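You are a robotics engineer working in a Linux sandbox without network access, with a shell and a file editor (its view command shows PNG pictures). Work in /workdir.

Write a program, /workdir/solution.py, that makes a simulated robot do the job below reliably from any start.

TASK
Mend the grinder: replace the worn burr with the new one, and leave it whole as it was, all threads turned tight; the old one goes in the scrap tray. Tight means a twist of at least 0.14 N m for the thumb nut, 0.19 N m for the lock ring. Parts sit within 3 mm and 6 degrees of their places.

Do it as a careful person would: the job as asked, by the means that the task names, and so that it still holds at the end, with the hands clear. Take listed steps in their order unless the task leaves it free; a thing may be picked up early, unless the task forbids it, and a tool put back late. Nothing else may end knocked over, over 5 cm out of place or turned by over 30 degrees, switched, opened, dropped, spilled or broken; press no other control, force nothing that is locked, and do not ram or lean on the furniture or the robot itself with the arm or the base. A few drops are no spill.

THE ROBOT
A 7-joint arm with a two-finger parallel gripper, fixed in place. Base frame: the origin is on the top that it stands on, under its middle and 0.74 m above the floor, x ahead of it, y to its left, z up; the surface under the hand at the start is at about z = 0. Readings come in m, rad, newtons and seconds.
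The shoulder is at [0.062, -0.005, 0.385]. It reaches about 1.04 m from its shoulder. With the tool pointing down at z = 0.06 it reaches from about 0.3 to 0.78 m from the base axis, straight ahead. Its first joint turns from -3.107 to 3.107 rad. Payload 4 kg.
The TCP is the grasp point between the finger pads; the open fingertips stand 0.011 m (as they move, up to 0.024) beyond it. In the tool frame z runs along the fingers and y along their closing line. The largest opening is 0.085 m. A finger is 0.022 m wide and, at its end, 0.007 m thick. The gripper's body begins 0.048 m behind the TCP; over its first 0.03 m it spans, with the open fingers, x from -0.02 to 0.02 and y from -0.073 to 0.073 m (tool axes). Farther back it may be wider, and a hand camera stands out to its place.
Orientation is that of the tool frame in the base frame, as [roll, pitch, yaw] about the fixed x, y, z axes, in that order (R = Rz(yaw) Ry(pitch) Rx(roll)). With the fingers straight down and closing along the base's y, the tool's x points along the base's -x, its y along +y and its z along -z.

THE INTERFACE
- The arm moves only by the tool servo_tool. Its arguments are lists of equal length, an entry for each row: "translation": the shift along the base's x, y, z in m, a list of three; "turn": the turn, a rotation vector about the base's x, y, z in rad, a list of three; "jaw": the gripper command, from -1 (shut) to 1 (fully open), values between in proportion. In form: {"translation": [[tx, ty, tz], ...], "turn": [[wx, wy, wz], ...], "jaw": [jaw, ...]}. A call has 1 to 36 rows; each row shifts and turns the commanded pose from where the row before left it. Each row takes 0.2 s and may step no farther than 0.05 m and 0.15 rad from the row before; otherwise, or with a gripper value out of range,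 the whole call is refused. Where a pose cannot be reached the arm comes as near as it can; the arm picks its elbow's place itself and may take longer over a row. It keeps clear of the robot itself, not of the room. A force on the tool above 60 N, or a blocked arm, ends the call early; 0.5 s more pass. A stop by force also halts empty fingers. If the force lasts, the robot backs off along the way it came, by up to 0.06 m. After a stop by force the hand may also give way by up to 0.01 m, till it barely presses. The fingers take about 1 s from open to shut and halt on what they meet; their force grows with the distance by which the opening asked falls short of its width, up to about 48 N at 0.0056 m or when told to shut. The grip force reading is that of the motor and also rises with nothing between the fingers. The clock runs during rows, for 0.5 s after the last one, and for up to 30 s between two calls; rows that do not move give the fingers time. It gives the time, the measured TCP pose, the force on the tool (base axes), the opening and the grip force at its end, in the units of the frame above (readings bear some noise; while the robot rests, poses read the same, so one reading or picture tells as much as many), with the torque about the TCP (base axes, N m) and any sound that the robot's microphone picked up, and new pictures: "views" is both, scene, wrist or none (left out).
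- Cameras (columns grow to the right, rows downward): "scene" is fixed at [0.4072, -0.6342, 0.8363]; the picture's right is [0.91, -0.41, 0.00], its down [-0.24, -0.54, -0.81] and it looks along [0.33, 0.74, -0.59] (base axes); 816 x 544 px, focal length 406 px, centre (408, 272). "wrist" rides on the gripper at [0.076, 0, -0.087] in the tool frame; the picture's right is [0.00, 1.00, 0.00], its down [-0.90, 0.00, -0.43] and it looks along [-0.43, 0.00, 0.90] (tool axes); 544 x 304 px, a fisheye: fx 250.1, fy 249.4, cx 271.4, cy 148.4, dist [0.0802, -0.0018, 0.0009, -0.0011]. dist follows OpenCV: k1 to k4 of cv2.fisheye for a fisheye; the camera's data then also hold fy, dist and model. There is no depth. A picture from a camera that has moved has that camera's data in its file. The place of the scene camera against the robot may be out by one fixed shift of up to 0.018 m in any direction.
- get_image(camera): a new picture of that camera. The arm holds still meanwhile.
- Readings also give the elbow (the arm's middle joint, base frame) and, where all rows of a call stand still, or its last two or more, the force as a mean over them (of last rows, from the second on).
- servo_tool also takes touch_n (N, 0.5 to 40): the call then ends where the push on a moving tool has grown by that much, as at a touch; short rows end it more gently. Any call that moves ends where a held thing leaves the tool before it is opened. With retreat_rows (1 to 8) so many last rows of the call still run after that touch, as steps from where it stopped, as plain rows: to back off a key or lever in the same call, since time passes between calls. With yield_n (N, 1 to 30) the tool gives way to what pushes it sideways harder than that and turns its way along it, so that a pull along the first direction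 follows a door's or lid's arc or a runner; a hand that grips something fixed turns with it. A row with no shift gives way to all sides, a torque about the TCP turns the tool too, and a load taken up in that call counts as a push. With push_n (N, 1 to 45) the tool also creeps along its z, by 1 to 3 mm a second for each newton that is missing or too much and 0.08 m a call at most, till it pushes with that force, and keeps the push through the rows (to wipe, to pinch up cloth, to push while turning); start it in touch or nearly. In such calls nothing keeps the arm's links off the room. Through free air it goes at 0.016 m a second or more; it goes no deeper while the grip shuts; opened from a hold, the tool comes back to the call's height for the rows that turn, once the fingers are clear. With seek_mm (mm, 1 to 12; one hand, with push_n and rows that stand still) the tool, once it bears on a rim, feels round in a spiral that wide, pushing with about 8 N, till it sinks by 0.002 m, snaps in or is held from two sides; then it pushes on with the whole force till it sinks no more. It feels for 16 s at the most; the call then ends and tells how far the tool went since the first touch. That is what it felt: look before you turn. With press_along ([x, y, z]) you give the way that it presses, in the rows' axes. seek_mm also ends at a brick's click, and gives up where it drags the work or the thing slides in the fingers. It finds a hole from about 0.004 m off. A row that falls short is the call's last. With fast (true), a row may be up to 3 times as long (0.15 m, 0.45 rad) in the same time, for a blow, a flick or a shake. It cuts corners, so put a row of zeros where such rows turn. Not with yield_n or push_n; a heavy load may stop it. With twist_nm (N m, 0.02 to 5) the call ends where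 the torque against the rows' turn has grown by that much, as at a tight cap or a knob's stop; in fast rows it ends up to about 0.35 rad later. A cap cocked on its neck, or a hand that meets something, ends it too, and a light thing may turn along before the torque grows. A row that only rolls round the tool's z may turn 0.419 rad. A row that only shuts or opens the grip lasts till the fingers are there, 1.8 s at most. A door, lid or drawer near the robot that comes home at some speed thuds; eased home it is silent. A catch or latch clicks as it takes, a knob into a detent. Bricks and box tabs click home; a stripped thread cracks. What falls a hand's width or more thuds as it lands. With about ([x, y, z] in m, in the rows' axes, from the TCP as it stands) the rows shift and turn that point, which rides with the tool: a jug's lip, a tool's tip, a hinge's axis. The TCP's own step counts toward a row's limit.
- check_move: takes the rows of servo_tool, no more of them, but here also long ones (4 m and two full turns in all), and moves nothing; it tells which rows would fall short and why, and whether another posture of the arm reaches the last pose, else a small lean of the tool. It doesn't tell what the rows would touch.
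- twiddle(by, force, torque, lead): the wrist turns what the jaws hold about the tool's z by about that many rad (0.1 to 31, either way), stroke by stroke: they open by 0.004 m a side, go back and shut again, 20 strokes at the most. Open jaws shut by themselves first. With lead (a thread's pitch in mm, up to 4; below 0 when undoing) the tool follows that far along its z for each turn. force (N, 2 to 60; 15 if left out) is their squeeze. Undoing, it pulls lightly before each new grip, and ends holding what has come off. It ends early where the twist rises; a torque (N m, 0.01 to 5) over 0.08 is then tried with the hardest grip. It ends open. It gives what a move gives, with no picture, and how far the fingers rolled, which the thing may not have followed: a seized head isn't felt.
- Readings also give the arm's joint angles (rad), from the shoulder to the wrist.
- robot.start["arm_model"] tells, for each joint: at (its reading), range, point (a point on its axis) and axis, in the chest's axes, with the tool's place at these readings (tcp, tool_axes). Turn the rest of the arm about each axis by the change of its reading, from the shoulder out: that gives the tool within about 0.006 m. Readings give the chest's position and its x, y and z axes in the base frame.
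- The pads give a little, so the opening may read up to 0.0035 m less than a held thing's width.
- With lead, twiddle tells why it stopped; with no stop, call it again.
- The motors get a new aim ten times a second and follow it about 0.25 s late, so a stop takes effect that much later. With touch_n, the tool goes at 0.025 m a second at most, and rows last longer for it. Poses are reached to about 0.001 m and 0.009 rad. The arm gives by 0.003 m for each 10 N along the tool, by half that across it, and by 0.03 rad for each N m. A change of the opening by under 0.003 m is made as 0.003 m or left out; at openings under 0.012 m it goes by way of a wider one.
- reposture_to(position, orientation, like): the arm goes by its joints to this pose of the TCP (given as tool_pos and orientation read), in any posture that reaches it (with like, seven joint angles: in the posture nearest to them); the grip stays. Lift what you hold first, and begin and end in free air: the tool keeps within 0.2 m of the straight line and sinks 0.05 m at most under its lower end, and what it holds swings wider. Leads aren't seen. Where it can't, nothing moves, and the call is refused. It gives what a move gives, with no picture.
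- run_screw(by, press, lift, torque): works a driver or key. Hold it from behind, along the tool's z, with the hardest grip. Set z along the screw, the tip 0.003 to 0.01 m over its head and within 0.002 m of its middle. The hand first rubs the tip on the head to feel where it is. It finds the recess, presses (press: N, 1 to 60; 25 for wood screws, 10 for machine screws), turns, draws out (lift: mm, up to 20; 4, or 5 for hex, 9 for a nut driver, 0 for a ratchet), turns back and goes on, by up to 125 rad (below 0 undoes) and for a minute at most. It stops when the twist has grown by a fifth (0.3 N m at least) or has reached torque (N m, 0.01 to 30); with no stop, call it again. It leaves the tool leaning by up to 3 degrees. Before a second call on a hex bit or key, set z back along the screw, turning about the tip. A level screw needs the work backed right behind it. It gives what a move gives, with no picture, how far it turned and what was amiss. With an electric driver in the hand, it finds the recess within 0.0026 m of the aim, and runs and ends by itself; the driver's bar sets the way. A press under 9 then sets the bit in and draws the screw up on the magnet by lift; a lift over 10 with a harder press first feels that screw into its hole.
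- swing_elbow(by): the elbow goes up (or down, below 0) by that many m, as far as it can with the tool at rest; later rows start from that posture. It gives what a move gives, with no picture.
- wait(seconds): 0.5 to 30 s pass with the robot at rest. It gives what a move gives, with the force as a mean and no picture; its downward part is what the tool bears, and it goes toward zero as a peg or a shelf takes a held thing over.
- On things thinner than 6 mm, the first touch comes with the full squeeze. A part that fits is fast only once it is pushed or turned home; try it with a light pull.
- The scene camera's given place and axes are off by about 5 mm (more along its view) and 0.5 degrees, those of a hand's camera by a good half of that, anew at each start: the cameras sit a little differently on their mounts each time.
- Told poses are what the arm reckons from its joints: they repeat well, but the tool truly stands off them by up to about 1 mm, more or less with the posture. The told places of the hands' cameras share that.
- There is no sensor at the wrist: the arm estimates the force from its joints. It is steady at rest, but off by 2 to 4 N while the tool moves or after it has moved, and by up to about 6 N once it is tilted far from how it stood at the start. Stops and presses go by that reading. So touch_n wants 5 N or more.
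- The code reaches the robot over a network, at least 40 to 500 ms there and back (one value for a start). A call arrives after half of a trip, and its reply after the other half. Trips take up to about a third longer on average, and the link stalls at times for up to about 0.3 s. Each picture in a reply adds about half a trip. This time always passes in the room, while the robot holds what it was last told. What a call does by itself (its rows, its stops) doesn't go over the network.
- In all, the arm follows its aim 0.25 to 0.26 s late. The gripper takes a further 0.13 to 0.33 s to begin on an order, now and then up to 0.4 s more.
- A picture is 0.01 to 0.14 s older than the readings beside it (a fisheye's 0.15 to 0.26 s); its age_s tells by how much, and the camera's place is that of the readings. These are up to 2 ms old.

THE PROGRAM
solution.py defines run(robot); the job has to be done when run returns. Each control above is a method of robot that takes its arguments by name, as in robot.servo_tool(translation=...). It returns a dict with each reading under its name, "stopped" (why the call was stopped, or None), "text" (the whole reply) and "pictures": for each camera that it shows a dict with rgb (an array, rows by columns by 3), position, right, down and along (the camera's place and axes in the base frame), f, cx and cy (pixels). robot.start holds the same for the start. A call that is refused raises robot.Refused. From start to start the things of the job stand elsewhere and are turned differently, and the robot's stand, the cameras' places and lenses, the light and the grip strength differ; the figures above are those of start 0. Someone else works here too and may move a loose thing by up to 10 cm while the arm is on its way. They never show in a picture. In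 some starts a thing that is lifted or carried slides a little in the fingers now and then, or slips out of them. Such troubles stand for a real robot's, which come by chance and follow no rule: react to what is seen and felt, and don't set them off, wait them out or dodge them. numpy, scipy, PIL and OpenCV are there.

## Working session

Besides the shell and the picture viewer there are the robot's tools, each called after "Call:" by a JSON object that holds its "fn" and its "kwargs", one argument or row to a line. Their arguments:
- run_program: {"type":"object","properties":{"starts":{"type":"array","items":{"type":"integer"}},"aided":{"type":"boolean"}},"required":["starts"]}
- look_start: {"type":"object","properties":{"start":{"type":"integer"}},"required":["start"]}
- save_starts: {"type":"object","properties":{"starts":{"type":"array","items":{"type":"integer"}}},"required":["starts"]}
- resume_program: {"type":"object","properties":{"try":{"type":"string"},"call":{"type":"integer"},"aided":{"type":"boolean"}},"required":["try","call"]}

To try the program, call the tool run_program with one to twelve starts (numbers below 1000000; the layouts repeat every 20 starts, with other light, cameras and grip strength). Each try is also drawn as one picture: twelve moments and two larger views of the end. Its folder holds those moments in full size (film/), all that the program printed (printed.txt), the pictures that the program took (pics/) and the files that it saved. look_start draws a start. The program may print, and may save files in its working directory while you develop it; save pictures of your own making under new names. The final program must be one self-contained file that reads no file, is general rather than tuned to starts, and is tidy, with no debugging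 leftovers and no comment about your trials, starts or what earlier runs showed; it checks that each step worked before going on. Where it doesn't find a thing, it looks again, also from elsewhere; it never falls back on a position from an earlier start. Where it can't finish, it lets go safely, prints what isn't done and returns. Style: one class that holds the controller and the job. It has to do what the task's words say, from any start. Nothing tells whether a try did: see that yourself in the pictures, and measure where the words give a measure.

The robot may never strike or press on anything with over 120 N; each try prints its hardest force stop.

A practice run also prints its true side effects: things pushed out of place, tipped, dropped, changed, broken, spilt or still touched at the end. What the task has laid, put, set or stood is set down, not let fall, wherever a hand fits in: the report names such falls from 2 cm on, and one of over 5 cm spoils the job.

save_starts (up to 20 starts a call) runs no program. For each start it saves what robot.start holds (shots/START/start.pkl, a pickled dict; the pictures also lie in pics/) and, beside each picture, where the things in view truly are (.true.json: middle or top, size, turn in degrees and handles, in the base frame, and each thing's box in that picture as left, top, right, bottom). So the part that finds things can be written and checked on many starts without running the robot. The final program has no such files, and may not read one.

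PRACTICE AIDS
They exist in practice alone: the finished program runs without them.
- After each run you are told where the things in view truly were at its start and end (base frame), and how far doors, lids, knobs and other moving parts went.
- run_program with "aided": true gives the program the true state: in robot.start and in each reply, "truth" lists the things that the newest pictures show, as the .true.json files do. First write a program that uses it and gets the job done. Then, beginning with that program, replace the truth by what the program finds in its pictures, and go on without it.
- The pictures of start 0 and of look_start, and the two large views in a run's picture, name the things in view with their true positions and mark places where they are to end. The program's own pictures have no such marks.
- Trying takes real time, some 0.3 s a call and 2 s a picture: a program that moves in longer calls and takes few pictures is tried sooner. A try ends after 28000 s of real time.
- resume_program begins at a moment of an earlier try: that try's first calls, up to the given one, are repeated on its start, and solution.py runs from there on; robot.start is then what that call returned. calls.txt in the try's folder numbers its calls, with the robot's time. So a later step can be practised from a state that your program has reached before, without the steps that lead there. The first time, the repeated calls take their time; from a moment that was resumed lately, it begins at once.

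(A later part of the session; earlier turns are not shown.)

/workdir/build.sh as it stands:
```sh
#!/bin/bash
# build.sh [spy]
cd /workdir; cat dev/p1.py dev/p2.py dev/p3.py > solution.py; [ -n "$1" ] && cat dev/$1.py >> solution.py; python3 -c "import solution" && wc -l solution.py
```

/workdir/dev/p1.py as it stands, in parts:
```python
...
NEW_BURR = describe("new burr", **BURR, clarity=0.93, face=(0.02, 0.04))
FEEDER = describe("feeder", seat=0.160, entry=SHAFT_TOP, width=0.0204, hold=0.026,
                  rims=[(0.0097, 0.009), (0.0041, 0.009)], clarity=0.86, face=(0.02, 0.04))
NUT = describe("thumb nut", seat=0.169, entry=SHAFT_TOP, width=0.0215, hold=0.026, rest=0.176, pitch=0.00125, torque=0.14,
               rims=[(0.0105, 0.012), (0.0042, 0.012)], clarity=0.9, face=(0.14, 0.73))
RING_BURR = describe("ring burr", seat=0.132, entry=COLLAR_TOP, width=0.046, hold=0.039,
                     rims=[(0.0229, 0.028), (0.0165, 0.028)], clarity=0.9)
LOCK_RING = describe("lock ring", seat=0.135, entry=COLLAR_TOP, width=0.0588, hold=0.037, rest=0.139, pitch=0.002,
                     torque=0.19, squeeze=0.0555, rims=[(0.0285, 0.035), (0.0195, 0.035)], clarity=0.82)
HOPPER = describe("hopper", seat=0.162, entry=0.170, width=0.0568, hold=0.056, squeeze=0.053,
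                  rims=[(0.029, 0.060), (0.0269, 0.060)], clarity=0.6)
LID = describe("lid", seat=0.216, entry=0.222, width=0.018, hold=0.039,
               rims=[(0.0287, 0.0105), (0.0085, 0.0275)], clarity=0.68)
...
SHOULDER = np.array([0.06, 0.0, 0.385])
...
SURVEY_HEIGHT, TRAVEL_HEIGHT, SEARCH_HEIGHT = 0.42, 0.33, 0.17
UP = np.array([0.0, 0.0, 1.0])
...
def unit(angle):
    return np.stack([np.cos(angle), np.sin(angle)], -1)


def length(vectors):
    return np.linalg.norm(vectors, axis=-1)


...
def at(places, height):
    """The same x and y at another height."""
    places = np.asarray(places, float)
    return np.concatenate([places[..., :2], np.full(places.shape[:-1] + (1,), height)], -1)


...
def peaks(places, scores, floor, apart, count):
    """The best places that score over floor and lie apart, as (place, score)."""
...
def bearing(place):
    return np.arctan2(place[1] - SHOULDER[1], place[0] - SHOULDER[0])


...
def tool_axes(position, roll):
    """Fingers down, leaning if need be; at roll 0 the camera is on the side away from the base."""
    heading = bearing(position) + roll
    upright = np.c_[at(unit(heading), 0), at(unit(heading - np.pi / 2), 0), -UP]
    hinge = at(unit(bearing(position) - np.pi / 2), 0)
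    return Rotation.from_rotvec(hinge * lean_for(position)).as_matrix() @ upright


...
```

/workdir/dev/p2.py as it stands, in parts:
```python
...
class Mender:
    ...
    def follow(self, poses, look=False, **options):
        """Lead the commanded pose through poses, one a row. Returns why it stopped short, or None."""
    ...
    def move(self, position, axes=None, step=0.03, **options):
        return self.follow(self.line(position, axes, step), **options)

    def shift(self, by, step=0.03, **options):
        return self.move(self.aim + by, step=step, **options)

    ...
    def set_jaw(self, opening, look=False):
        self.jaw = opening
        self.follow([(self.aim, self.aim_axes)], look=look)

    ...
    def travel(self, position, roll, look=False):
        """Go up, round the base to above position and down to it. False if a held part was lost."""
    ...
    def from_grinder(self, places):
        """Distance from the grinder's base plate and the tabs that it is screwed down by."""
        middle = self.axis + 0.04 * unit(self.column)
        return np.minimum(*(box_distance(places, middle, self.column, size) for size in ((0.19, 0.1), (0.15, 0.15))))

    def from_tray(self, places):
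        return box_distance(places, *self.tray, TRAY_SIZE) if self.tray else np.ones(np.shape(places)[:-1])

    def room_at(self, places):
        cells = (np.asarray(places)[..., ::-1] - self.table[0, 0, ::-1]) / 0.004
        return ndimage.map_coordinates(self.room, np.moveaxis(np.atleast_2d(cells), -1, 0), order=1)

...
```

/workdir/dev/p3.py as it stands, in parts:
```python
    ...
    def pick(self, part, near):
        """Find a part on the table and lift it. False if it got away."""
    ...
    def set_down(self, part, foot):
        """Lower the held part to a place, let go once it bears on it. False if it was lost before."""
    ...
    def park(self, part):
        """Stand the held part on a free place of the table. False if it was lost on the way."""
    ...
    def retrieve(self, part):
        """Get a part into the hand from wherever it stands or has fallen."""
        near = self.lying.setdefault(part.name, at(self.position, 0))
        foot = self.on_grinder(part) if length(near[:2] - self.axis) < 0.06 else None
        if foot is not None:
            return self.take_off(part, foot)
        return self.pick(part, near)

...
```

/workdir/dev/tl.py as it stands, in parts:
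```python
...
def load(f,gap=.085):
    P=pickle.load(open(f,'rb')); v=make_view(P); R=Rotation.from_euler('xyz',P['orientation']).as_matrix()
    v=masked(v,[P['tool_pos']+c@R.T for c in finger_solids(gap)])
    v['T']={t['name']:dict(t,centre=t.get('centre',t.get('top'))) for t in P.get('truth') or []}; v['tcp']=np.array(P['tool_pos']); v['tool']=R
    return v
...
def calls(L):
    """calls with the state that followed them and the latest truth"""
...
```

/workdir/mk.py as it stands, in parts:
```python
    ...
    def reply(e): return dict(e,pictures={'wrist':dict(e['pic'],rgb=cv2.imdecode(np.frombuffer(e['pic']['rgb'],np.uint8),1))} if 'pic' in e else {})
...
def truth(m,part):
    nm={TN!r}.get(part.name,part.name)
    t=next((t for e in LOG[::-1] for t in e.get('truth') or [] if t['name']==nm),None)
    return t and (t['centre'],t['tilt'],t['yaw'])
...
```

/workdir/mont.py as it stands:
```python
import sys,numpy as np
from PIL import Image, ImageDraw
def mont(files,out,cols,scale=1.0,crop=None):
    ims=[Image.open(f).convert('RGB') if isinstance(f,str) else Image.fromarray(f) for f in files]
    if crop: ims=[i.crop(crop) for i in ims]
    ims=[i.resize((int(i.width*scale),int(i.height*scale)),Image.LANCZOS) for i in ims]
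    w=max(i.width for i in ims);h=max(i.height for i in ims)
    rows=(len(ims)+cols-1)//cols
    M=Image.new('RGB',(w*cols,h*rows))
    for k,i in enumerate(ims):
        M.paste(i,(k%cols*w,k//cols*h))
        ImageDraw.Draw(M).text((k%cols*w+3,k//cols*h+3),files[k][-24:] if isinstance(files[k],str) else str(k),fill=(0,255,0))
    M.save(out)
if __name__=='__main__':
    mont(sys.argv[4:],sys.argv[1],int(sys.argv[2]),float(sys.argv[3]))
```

View /workdir/runs/021_start105/film.png

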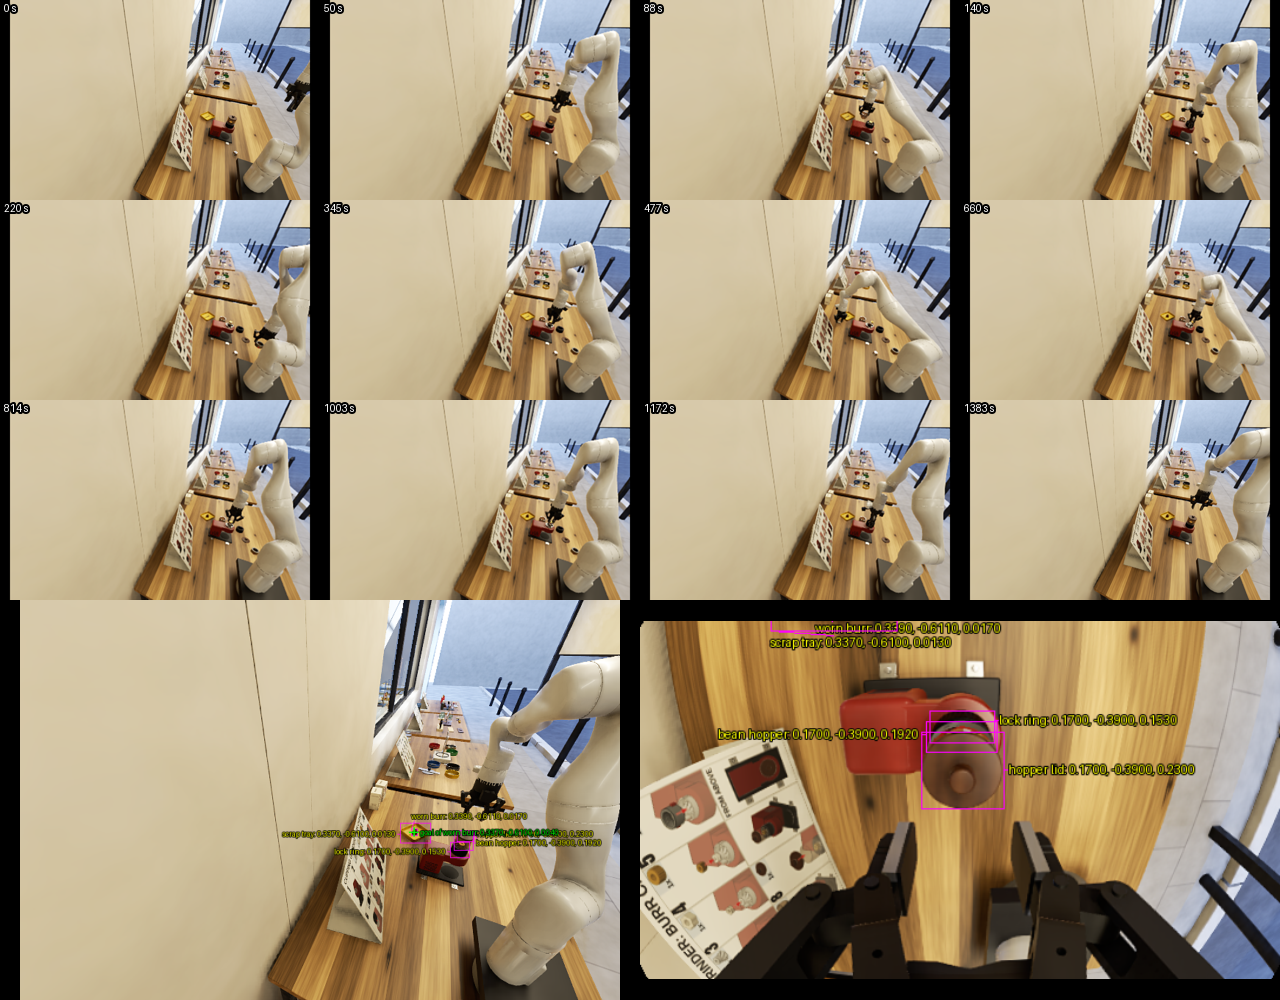

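```bash
cd /workdir && cat troubles.py dev/tl.py; python3 - <<'E'
import pickle,glob
s=pickle.load(open(sorted(glob.glob('shots/*/start.pkl'))[0],'rb'))
print(s['arm_model'])
E
```

```text
from dev.tl import *
np.set_printoptions(precision=0)
for run in sys.argv[1:]:
    C=calls(log(run)); print('==',run,len(C),int(C[-1]['time_s']))
    rel=None; last={}
    for e in C:
        held=next((r['held'] for r in C[e['n']-1]['rets'][::-1]),None) if e['n'] else None
        nm=TN.get(held,held)
        if e['stopped'] and 'left' in e['stopped']:
            t=next((f['now'][nm] for f in C[e['n']+2:] if nm in f['now']),None) if nm else None
            print(e['n'],'SLIP',held,'>'.join(e['stack'][-4:]),np.array(e['tool_pos'])*1000,'->',t and (np.array(t['centre'])*1000,t['tilt'])); rel=None; last.pop(nm,None); continue
        if nm in e['now'] and not {'stroke','unscrew','screw_down','release'}&set(e['stack']):
            R=Rotation.from_euler('xyz',e['orientation']).as_matrix(); t=e['now'][nm]
            r=(np.array(t['centre'])-e['tool_pos'])@R*1000
            if rel is not None and rel[0]==nm and (length(r-rel[1])>2.2): print(e['n'],'SLIDE',held,'>'.join(e['stack'][-4:]),r-rel[1],'tilt',rel[2],t['tilt'],e['finger_gap'])
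            rel=(nm,r,t['tilt'])
        elif not held: rel=None
        for k,t in e['now'].items():
            c=np.array(t['centre'][:2])*1000
            if k!=nm and 'carton' not in k and k in last and length(c-last[k])>3: print(e['n'],'MOVED',k,'>'.join(e['stack'][-4:]),c-last[k],'to',c,'tilt',t.get('tilt'))
            last[k]=c
        last.pop(nm,None)
import pickle,glob,sys
sys.path.insert(0,'/workdir/dev'); sys.path.insert(0,'/workdir')
from p1 import *
from mont import mont
np.set_printoptions(precision=2,suppress=True,linewidth=220)
def load(f,gap=.085):
    P=pickle.load(open(f,'rb')); v=make_view(P); R=Rotation.from_euler('xyz',P['orientation']).as_matrix()
    v=masked(v,[P['tool_pos']+c@R.T for c in finger_solids(gap)])
    v['T']={t['name']:dict(t,centre=t.get('centre',t.get('top'))) for t in P.get('truth') or []}; v['tcp']=np.array(P['tool_pos']); v['tool']=R
    return v
def u8(a): return np.uint8(np.clip(a,0,255))
def log(run): return pickle.load(open(f'/workdir/runs/{run}/log.pkl','rb'))
def calls(L):
    """calls with the state that followed them and the latest truth"""
    out=[]; T={}; st=None
    for i,e in enumerate(L):
        if e['kind']=='call':
            now={t['name']:dict(t,centre=t.get('centre',t.get('top'))) for t in e.get('truth') or []}
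            T=dict(T,**now); e['T']=T; e['now']=now; e['st']=st; e['rets']=[]; out.append(e)
        else:
            st=e['state']; out[-1]['rets'].append(e)
    return out
def view(e,err=None):
    P=dict(e['pic'],rgb=cv2.imdecode(np.frombuffer(e['pic']['rgb'],np.uint8),1)); v=make_view(P); st=e['st'] or {}
    R=Rotation.from_euler('xyz',e['orientation']).as_matrix(); p=np.array(e['tool_pos'])
    if st.get('mount') is not None: R=v['axes']@st['mount'][1].T; p=v['position']-R@st['mount'][0]
    v['clear']=np.pad(v['clear'][2:-24,14:-14],((2,24),(14,14)))
    w=masked(remounted(v,st.get('mount_error',np.zeros(6)) if err is None else err),[p+c@R.T for c in finger_solids(e['finger_gap'])])
    return dict(w,tcp=p,tool=R,rgb=P['rgb'],told=dict(v,clear=w['clear']))
TN={'lid':'hopper lid','hopper':'bean hopper','feeder':'bean feeder'}
{'at': [0.42569, 0.23335, 0.75625, 1.33465, -0.15987, 1.63433, -2.83564], 'range': [[-3.05433, 3.05433], [-2.19911, 2.19911], [-3.05433, 3.05433], [0.03491, 2.53073], [-3.05433, 3.05433], [-2.04204, 2.04204], [-3.05433, 3.05433]], 'point': [[0.06, 0.0, -0.1283], [0.0622, -0.0049, 0.0], [0.1092, 0.0094, 0.2047], [0.1554, 0.0355, 0.4084], [0.3557, -0.0214, 0.4207], [0.4565, -0.0531, 0.4275], [0.4567, -0.0529, 0.26]], 'axis': [[0.0, 0.0, 1.0], [-0.4129, 0.9108, 0.0], [-0.2106, -0.0955, -0.9729], [0.3078, 0.9381, -0.1587], [-0.9514, 0.3013, -0.064], [0.3019, 0.9534, 0.0002], [-0.0005, -0.0001, 1.0]], 'slides': [False, False, False, False, False, False, False], 'tcp': [0.4567, -0.0529, 0.118], 'tool_axes': [[-1.0, 0.0007, -0.0005], [0.0007, 1.0, 0.0001], [0.0005, 0.0001, -1.0]]}
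```

```bash
cd /workdir && python3 troubles.py $(ls runs | grep -E '^0(19|20)_') 2>&1 | grep -iE "slip|^0" | cut -c1-230 | head -60
```

```text
412 SLIP lock ring fit>over_grinder>travel>rise [365. 464. 245.] -> (array([436., 428.,  18.]), 0)
287 SLIP thumb nut deliver>retrieve>pick>shift [167. 430.  56.] -> (array([167., 430.,   6.]), 0)
214 SLIP feeder remove>deliver>park>travel [288. 274. 330.] -> (array([444., 339.,   5.]), 0)
241 SLIP worn burr _run_code>remove>take_off>shift [541. 171. 194.] -> (array([540., 170., 147.]), 0)
252 SLIP worn burr deliver>retrieve>take_off>shift [541. 170. 232.] -> (array([540., 170., 147.]), 0)
97 SLIP ring burr deliver>park>set_down>shift [673. 140. 156.] -> (array([689., 141.,  14.]), 0)
249 SLIP worn burr scrap>find_tray>travel>rise [489. 120. 309.] -> (array([490., 120., 147.]), 0)
228 SLIP worn burr _run_code>remove>take_off>shift [446. 135. 200.] -> (array([445., 135., 147.]), 0)
501 SLIP lock ring fit>over_grinder>travel>rise [306. 306. 171.] -> (array([322., 292.,  18.]), 0)
393 SLIP ring burr deliver>retrieve>pick>shift [485. 424.  69.] -> (array([485., 424.,  14.]), 0)
396 SLIP ring burr fit>over_grinder>travel>rise [393.  45. 330.] -> None
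286 SLIP thumb nut deliver>retrieve>pick>shift [ 364. -416.   56.] -> (array([ 366., -416.,    6.]), 0)
248 SLIP new burr fit>over_grinder>travel>rise [460. 164. 320.] -> None
21 SLIP lid remove>deliver>park>travel [564.   6. 330.] -> None
202 SLIP thumb nut _run_code>remove>deliver>park [ 320. -360.  120.] -> (array([ 340., -395.,    6.]), 180)
```

```bash
cd /workdir && cat > dev/x1.py <<'E'
def leaning(heading, lean):
    upright = np.c_[at(unit(heading), 0), at(unit(heading - np.pi / 2), 0), -UP]
    return Rotation.from_rotvec(upright[:, 1] * lean).as_matrix() @ upright

def turning_place(m, rolls):
    places=m.table[::3,::3]; best=[]
    others=[f[:2] for f in m.lying.values()]
    radial=np.arctan2(places[...,1]-SHOULDER[1],places[...,0]-SHOULDER[0])
    for roll in rolls:
        ahead=unit(radial+roll); margins=[]
        for lean in (-.52,0,1.05):
            w=at(places-ahead*.33*np.sin(lean),.03+.33*np.cos(lean)); s=length(w-SHOULDER)
            margins+=[3*(s-.28),3*(.70-s)]
        for along in np.arange(-.28,.17,.04):
            p=places+along*ahead
            margins+=[m.from_grinder(p)-.06, np.where(length(p-SHOULDER[:2])<.28,1,m.room_at(p)-.07)]
            if along>-.17: margins+=[length(p-o)-.1 for o in others]+[m.from_tray(p)-.06]
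        pl,me=peaks(places,np.min(margins,0),-np.inf,1,1)[0]; best.append((me,roll,pl))
    print([(round(b[0],3),round(b[1],2),b[2]) for b in best])
    return max(best,key=lambda b:b[0])

def quarter(m, part, centre, heading, leans, bite):
    def arc(c,a,b):
        return [(c-(.024-bite)*leaning(heading,l)[:,2],leaning(heading,l)) for l in np.linspace(a,b,int(abs(b-a)/.08)+2)[1:]]
    m.jaw=min(2*max(r for r,_ in part.rims)+.03,.085)
    c=at(centre,max(centre[2],.0085))
    P=arc(c+UP*.07,0,leans[0]); print('a',m.move(*P[0]),m.follow(P),m.shift(-UP*.07,.005,touch_n=8,look=True),end=' ')
    m.set_jaw(part.squeeze); print('gap',m.gap,end=' ')
    m.shift(UP*.03,.008); print(m.follow(arc(c+UP*.03,*leans),look=True),np.array(m.reply['joint angles']),np.array(m.reply['elbow']),truth(m,part),end=' ')
    print('touch',bool(m.shift(-UP*.06,.002,touch_n=6)),m.position[2].round(4),truth(m,part),end=' ')
    m.set_jaw(min(m.gap+.02,.085),look=True); print('->',truth(m,part))
    m.shift(UP*.06,.01); c=m.aim+(.024-bite)*m.aim_axes[:,2]; m.follow(arc(c,leans[1],0))

def test(m):
    for k,part in enumerate([RING_BURR,NUT,HOPPER,LID,LOCK_RING,FEEDER,NEW_BURR]):
        print('==',part.name,m.robot.n)
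        if not any(m.retrieve(part) for _ in range(3)): continue
        me,roll,place=turning_place(m,[0.0] if k%2==0 else [-1.5,-.75,.75,1.5])
        if me<-.02: me,roll,place=turning_place(m,[-1.5,-.75,0,.75,1.5])
        m.travel(at(place,.12),roll,look=True); m.set_down(part,at(place,0))
        bite=np.clip(part.top/2-.0075,0,.012)
        for q in range(4):
            c=np.array(truth(m,part)[0])
            quarter(m,part,c,bearing(place)+roll,(-.52,1.05),bite)
            m.jaw=.085
            c=np.array(truth(m,part)[0])
            for d,r in (((0,0),0),((.05,.03),1.2),((-.03,-.06),-2.0)) if q<3 else (((0,0),0),):
                p=at(c[:2]+d,SEARCH_HEIGHT); m.move(at(m.aim,SEARCH_HEIGHT),tool_axes(p,0)); m.move(p,tool_axes(p,r),look=True)
            p=at(c,SEARCH_HEIGHT); m.move(p,tool_axes(p,0)); m.move(p,tool_axes(p,roll),look=True)
            if q and truth(m,part)[1]<5: break
        try:
            if m.pick(part,at(c,0)): m.park(part)
        except RuntimeError as e: print(e)
E
python3 mk.py 020_start40 235 dev/x1.py; sed -n 233,238p runs/020_start40/calls.txt
```

```text
1055 solution.py
233 478.6 s servo_tool
234 481.1 s servo_tool
235 482.3 s servo_tool
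236 486.7 s servo_tool
237 488.9 s servo_tool
238 490.8 s servo_tool
```

Call:
{"fn": "resume_program", "kwargs": {
  "try": "runs/020_start40",
  "call": 235,
  "aided": true
}}

```text
start 40: the program crashed; ended at 988 s after 213 calls; force stops 0; side effects: none; picture: runs/022_start40/film.png
truly, at the start (base frame, m): new burr middle [0.38, -0.059, 0.013], turned 11.0 degrees; lock ring middle [0.39, 0.12, 0.153], turned 0.0 degrees; bean hopper middle [0.39, 0.12, 0.192], turned 0.0 degrees; hopper lid middle [0.39, 0.12, 0.23], turned 0.0 degrees; scrap tray top [0.679, 0.204, 0.004], turned -6.0 degrees
truly, at the end (base frame, m): new burr middle [0.38, -0.059, 0.013], turned 11.0 degrees; bean feeder middle [0.459, -0.14, 0.005], turned -20.0 degrees; ring burr middle [0.362, 0.364, 0.014], turned 50.0 degrees; lock ring middle [0.553, 0.297, 0.018], turned 48.0 degrees; bean hopper middle [0.592, -0.017, 0.028], turned 85.0 degrees; hopper lid middle [0.491, -0.033, 0.014], turned -7.0 degrees; worn burr middle [0.679, 0.204, 0.017], turned 19.0 degrees; scrap tray top [0.679, 0.204, 0.004], turned -6.0 degrees; scrap tray middle [0.679, 0.204, 0.013], turned -6.0 degrees
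362] ([0.373, 0.477, 0.04], 90, 53.0) touch True 0.0213 ([0.373, 0.477, 0.011], 90, 52.0) -> ([0.377, 0.482, 0.011], 90, 53.0)
a None None None gap 0.0215 None [ 0.199  1.609 -0.873  0.949 -0.019  1.208  2.037] [0.474 0.075 0.374] ([0.378, 0.482, 0.041], 178, 47.0) touch True 0.0214 ([0.378, 0.482, 0.01], 178, 47.0) -> ([0.378, 0.482, 0.01], 178, 47.0)
a None None None gap 0.0213 None [ 0.201  1.606 -0.855  0.948 -0.042  1.206  2.056] [0.474 0.077 0.375] ([0.376, 0.484, 0.041], 90, 53.0) touch True 0.0214 ([0.376, 0.484, 0.011], 90, 53.0) -> ([0.376, 0.484, 0.011], 90, 53.0)
a None None None gap 0.0213 None [ 0.194  1.62  -0.894  0.949 -0.002  1.203  2.032] [0.474 0.073 0.369] ([0.376, 0.484, 0.042], 0, 52.0) touch True 0.0213 ([0.376, 0.484, 0.011], 0, 52.0) -> ([0.377, 0.484, 0.006], 0, 52.0)
== hopper 190
[(np.float64(-0.026), 0.0, array([0.541, 0.044]))]
[(np.float64(-0.01), -1.5, array([ 0.589, -0.052])), (np.float64(-0.033), -0.75, array([ 0.313, -0.088])), (np.float64(-0.026), 0, array([0.541, 0.044])), (np.float64(-0.017), 0.75, array([ 0.253, -0.208])), (np.float64(-0.022), 1.5, array([0.565, 0.056]))]
a None None None gap 0.0573 stopped in row 14: the held thing left the tool; the commanded pose is now the measured one [ 0.628  1.187  0.813  1.504 -0.354  0.77  -1.518] [0.381 0.224 0.538] ([0.593, -0.019, 0.029], 90, -5.0) touch True 0.0233 ([0.592, -0.017, 0.028], 90, 116.0) -> ([0.592, -0.017, 0.028], 90, 85.0)
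^^^^^^^^^^^^^^^^^^^^^^^^^^^^^^^^^^^^^^^^^^^^^^^
        jaw=[float(np.clip(2 * self.jaw / MAX_OPENING - 1, -1, 1))] * len(batch),
        ^^^^^^^^^^^^^^^^^^^^^^^^^^^^^^^^^^^^^^^^^^^^^^^^^^^^^^^^^^^^^^^^^^^^^^^^^
        views="wrist" if look and not poses else "none", **options))
        ^^^^^^^^^^^^^^^^^^^^^^^^^^^^^^^^^^^^^^^^^^^^^^^^^^^^^^^^^^^
  File "solution.py", line 1039, in f
    o = getattr(s.r, name)(**k); s.rec(name, k, o); return o
           ~~~~~~~~~~~~^^
Refused: row 1 steps farther than a row can; nothing moved

Traceback (most recent call last):
  File "solution.py", line 1127, in run
    raise RuntimeError('test only')
RuntimeError: test only
```

```bash
cd /workdir; head -12 runs/022_start40/printed.txt | cut -c1-330; cat pics.py mont.py; python3 - <<'E'
from dev.tl import *
C=calls(log('022_start40'))
for e in C:
    if 'pic' in e and e['stack'][-1:]==['test']: print(e['n'],end=' ')
E
```

```text
== ring burr 3
[(np.float64(-0.016), 0.0, array([0.385, 0.404]))]
a None None None gap 0.046 None [ 0.887  1.368  0.005  2.361  0.007 -1.634  0.009] [0.325 0.316 0.47 ] ([0.388, 0.404, 0.043], 90, 114.0) touch True 0.0359 ([0.388, 0.405, 0.026], 90, 143.0) -> ([0.386, 0.401, 0.026], 100, -129.0)
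a None None None gap 0.0465 None [ 0.892  1.344  0.016  2.391  0.007 -1.642 -0.007] [0.322 0.316 0.479] ([0.388, 0.401, 0.054], 168, -128.0) touch True 0.0284 ([0.387, 0.401, 0.018], 169, -128.0) -> ([0.388, 0.401, 0.014], 180, -128.0)
a None None None gap 0.046 None [ 0.897  1.375  0.021  2.367  0.002 -1.646 -0.014] [0.322 0.319 0.467] ([0.389, 0.401, 0.043], 90, -46.0) touch True 0.0351 ([0.39, 0.401, 0.026], 90, -43.0) -> ([0.393, 0.404, 0.026], 100, -129.0)
a None None None gap 0.046 None [ 0.904  1.323  0.038  2.377  0.007 -1.597 -0.028] [0.316 0.317 0.488] ([0.395, 0.404, 0.057], 12, 51.0) touch True 0.0258 ([0.395, 0.404, 0.018], 12, 51.0) -> ([0.393, 0.403, 0.014], 0, 49.0)
== thumb nut 98
[(np.float64(-0.01), -1.5, array([ 0.673, -0.052])), (np.float64(-0.033), -0.75, array([ 0.313, -0.088])), (np.float64(-0.017), 0.75, array([ 0.253, -0.208])), (np.float64(-0.003), 1.5, array([0.373, 0.476]))]
a None None None gap 0.022 None [ 0.162  1.637 -0.944  0.977  0.066  1.192  2.005] [0.476 0.06  0.362] ([0.373, 0.477, 0.04], 90, 53.0) touch True 0.0213 ([0.373, 0.477, 0.011], 90, 52.0) -> ([0.377, 0.482, 0.011], 90, 53.0)
a None None None gap 0.0215 None [ 0.199  1.609 -0.873  0.949 -0.019  1.208  2.037] [0.474 0.075 0.374] ([0.378, 0.482, 0.041], 178, 47.0) touch True 0.0214 ([0.378, 0.482, 0.01], 178, 47.0) -> ([0.378, 0.482, 0.01], 178, 47.0)
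a None None None gap 0.0213 None [ 0.201  1.606 -0.855  0.948 -0.042  1.206  2.056] [0.474 0.077 0.375] ([0.376, 0.484, 0.041], 90, 53.0) touch True 0.0214 ([0.376, 0.484, 0.011], 90, 53.0) -> ([0.376, 0.484, 0.011], 90, 53.0)
a None None None gap 0.0213 None [ 0.194  1.62  -0.894  0.949 -0.002  1.203  2.032] [0.474 0.073 0.369] ([0.376, 0.484, 0.042], 0, 52.0) touch True 0.0213 ([0.376, 0.484, 0.011], 0, 52.0) -> ([0.377, 0.484, 0.006], 0, 52.0)
from dev.tl import *
L=[]
for a in sys.argv[2:]:
    run,ns=a.split(':'); C=calls(log(run))
    for n in ns.split(','):
        e=C[int(n)]
        if 'pic' not in e: print('no pic',run,n); continue
        im=view(e)['rgb']; im=im.copy() if sys.argv[1]=='f' else cv2.resize(im[70:270,172:372],None,fx=2,fy=2,interpolation=cv2.INTER_CUBIC)
        cv2.putText(im,f'{run[4:]}:{n} '+'>'.join(e['stack'][-2:]),(3,12),0,.4,(0,255,0)); L.append(im)
mont(L,'v/a.png',3 if sys.argv[1]=='f' else 4)
import sys,numpy as np
from PIL import Image, ImageDraw
def mont(files,out,cols,scale=1.0,crop=None):
    ims=[Image.open(f).convert('RGB') if isinstance(f,str) else Image.fromarray(f) for f in files]
    if crop: ims=[i.crop(crop) for i in ims]
    ims=[i.resize((int(i.width*scale),int(i.height*scale)),Image.LANCZOS) for i in ims]
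    w=max(i.width for i in ims);h=max(i.height for i in ims)
    rows=(len(ims)+cols-1)//cols
    M=Image.new('RGB',(w*cols,h*rows))
    for k,i in enumerate(ims):
        M.paste(i,(k%cols*w,k//cols*h))
        ImageDraw.Draw(M).text((k%cols*w+3,k//cols*h+3),files[k][-24:] if isinstance(files[k],str) else str(k),fill=(0,255,0))
    M.save(out)
if __name__=='__main__':
    mont(sys.argv[4:],sys.argv[1],int(sys.argv[2]),float(sys.argv[3]))
27 29 31 33 45 47 49 51 63 65 67 69 81 83 123 125 127 129 141 143 145 147 159 161 163 165 177 179 
```

```bash
cd /workdir && python3 pics.py f 022_start40:27,29,31,45,47,49,123,125,127,141,143,145 && sed -i 's/enumerate(\[RING_BURR,NUT,HOPPER,LID,LOCK_RING,FEEDER,NEW_BURR\])/enumerate([HOPPER,LID,LOCK_RING,FEEDER,NEW_BURR,WORN_BURR])/; s/m.follow(arc(c,leans\[1\],0))/m.move(*arc(c,leans[1],0)[-1])/; s/^    print(\[(round(b.*$//' dev/x1.py && python3 mk.py 020_start40 235 dev/x1.py
```

```text
1055 solution.py
```

View /workdir/v/a.png

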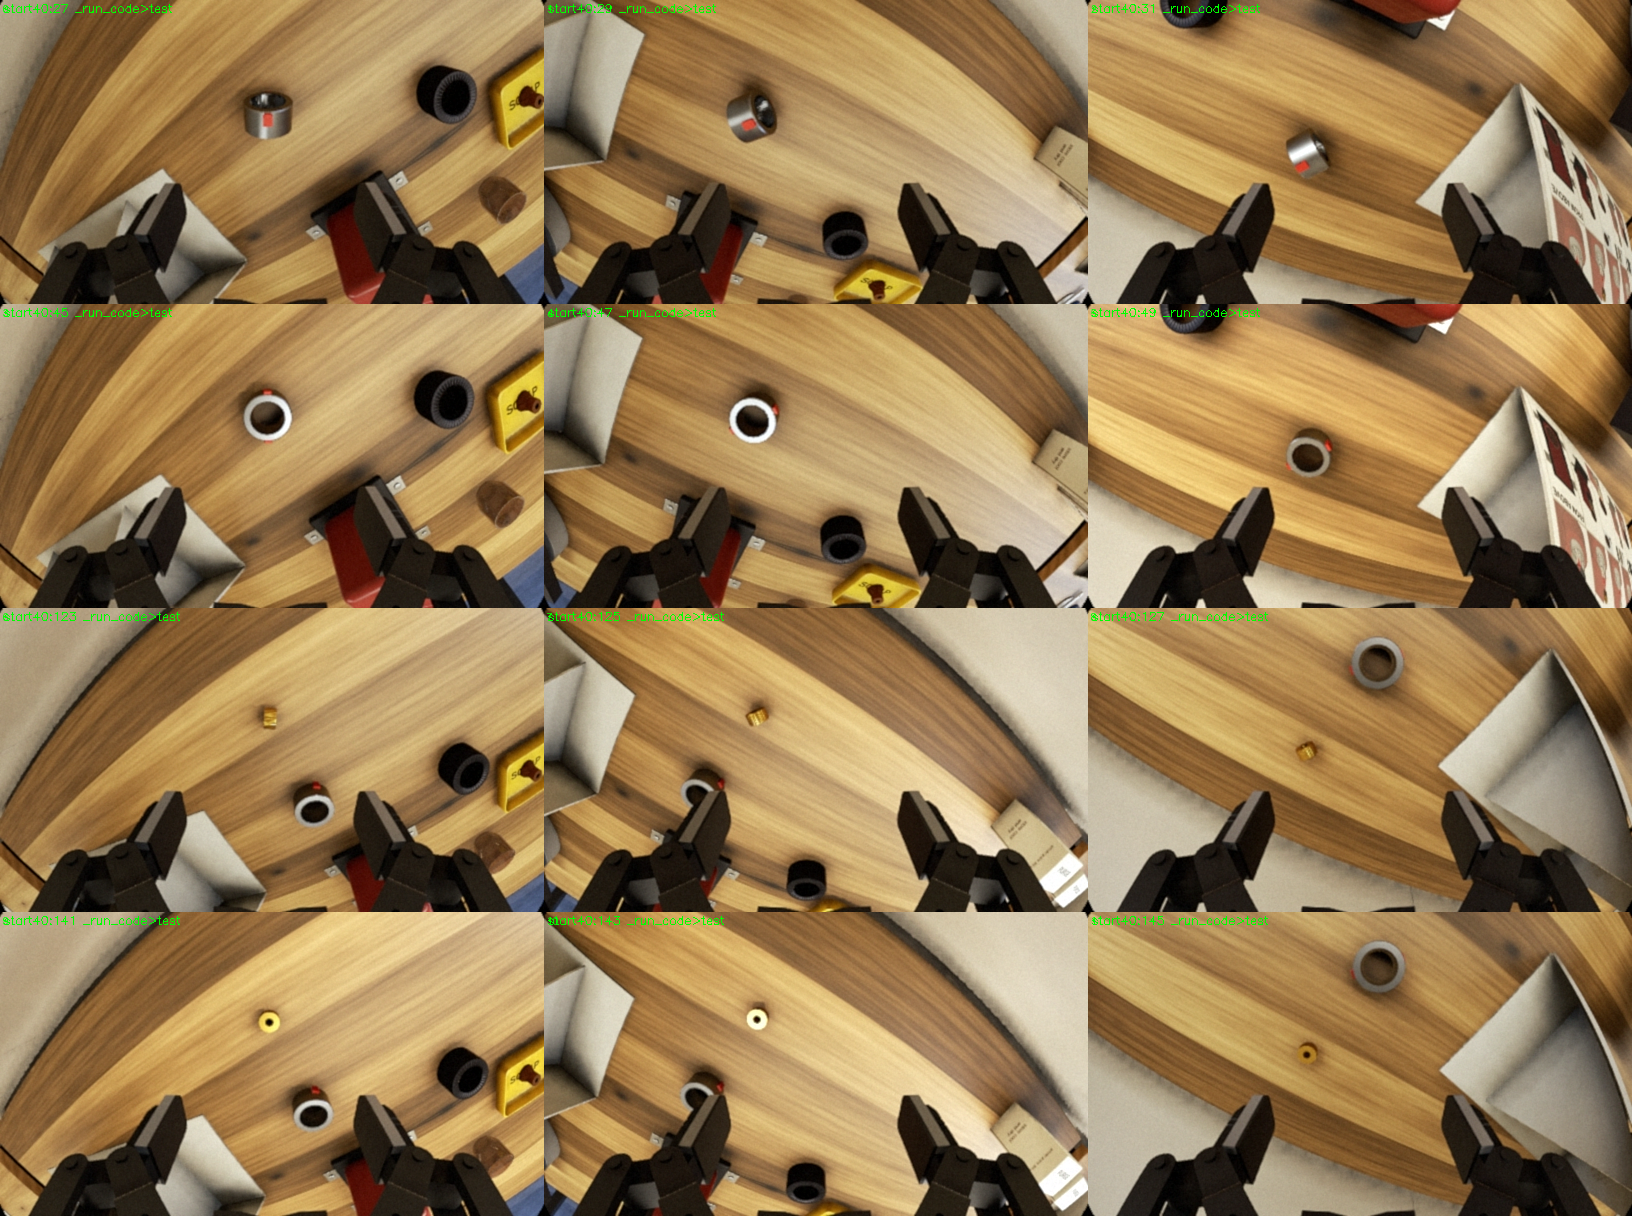

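Call:
{"fn": "resume_program", "kwargs": {
  "try": "runs/020_start40",
  "call": 235,
  "aided": true
}}

```text
start 40: the program crashed; ended at 1787 s after 538 calls; force stops 1, the hardest at 86 N; side effects: none; picture: runs/023_start40/film.png
truly, at the start (base frame, m): new burr middle [0.38, -0.059, 0.013], turned 11.0 degrees; lock ring middle [0.39, 0.12, 0.153], turned 0.0 degrees; bean hopper middle [0.39, 0.12, 0.192], turned 0.0 degrees; hopper lid middle [0.39, 0.12, 0.23], turned 0.0 degrees; scrap tray top [0.679, 0.204, 0.004], turned -6.0 degrees
truly, at the end (base frame, m): new burr middle [0.386, -0.068, 0.013], turned 19.0 degrees; bean feeder middle [0.555, 0.296, 0.005], turned 1.0 degrees; thumb nut middle [0.602, -0.012, 0.006], turned -48.0 degrees; ring burr middle [0.363, 0.364, 0.014], turned 48.0 degrees; lock ring middle [0.49, -0.032, 0.018], turned 85.0 degrees; bean hopper middle [0.579, 0.1, 0.03], turned 96.0 degrees; hopper lid middle [0.369, 0.465, 0.029], turned 53.0 degrees; worn burr middle [0.474, 0.372, 0.013], turned 71.0 degrees; scrap tray top [0.679, 0.204, 0.004], turned -6.0 degrees; scrap tray middle [0.679, 0.204, 0.013], turned -6.0 degrees; purge grain carton middle [0.79, 0.55, 0.06], turned 3.0 degrees
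, 0.03], 90, -140.0)
a None None None gap 0.0592 None [ 0.136  1.721 -1.122  0.548  0.199  1.433  1.897] [0.474 0.047 0.328] ([0.525, 0.444, 0.061], 0, 133.0) touch True 0.0239 ([0.526, 0.445, 0.018], 0, 133.0) -> ([0.525, 0.445, 0.018], 0, 133.0)
== feeder 309
a None None None gap 0.0 None [-2.613  2.044 -1.14   2.429  1.932  0.771  0.316] [-0.27  -0.182  0.198] ([0.297, -0.188, 0.005], 0, 14.0) touch True 0.0321 ([0.297, -0.188, 0.004], 0, 14.0) -> ([0.299, -0.197, 0.004], 0, 14.0)
a None None None gap 0.0 None [-2.627  1.874 -0.918  2.349  1.754  0.372  0.572] [-0.295 -0.191  0.264] ([0.289, -0.198, 0.005], 0, 12.0) touch True 0.0302 ([0.29, -0.197, 0.004], 0, 12.0) -> ([0.29, -0.199, 0.005], 0, 12.0)
== new burr 376
a None None None gap 0.0208 None [-0.033  1.459  0.286  2.435 -0.061 -1.751 -0.375] [ 0.478 -0.019  0.43 ] ([0.535, -0.151, 0.038], 90, 72.0) touch True 0.03 ([0.536, -0.151, 0.016], 90, 72.0) -> ([0.534, -0.149, 0.013], 102, 101.0)
a None None None gap 0.0305 None [-0.017  1.456  0.305  2.428 -0.059 -1.735 -0.398] [ 0.478 -0.013  0.431] ([0.536, -0.151, 0.042], 168, 138.0) touch True 0.0249 ([0.535, -0.15, 0.014], 172, 138.0) -> ([0.537, -0.15, 0.013], 180, 138.0)
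a None None None gap 0.0305 None [ 0.002  1.459  0.325  2.419 -0.063 -1.724 -0.426] [ 0.478 -0.005  0.43 ] ([0.538, -0.151, 0.042], 90, 73.0) touch True 0.0244 ([0.539, -0.151, 0.015], 90, 73.0) -> ([0.54, -0.152, 0.013], 102, 91.0)
a None None None gap 0.03 None [-0.024  1.438  0.309  2.412 -0.042 -1.703 -0.391] [ 0.477 -0.016  0.438] ([0.541, -0.154, 0.042], 12, 13.0) touch True 0.0229 ([0.54, -0.153, 0.013], 0, 13.0) -> ([0.54, -0.153, 0.013], 0, 13.0)
== worn burr 472
a None None None gap 0.0205 out of reach [-1.826  1.78  -1.504  2.531  1.944  1.424 -0.623] [-0.055 -0.397  0.303] ([0.292, -0.188, 0.036], 49, 5.0) touch True 0.0442 ([0.292, -0.187, 0.02], 49, 5.0) -> ([0.305, -0.186, 0.013], 0, 5.0)
a None None None gap 0.0205 out of reach [-1.88   1.843 -1.504  2.532  2.     1.393 -0.562] [-0.075 -0.384  0.278] ([0.307, -0.188, 0.035], 54, 5.0) touch True 0.044 ([0.307, -0.188, 0.02], 54, 5.0) -> ([0.323, -0.187, 0.013], 0, 4.0)
Traceback (most recent call last):
  File "solution.py", line 1127, in run
    raise RuntimeError('test only')
RuntimeError: test only
```

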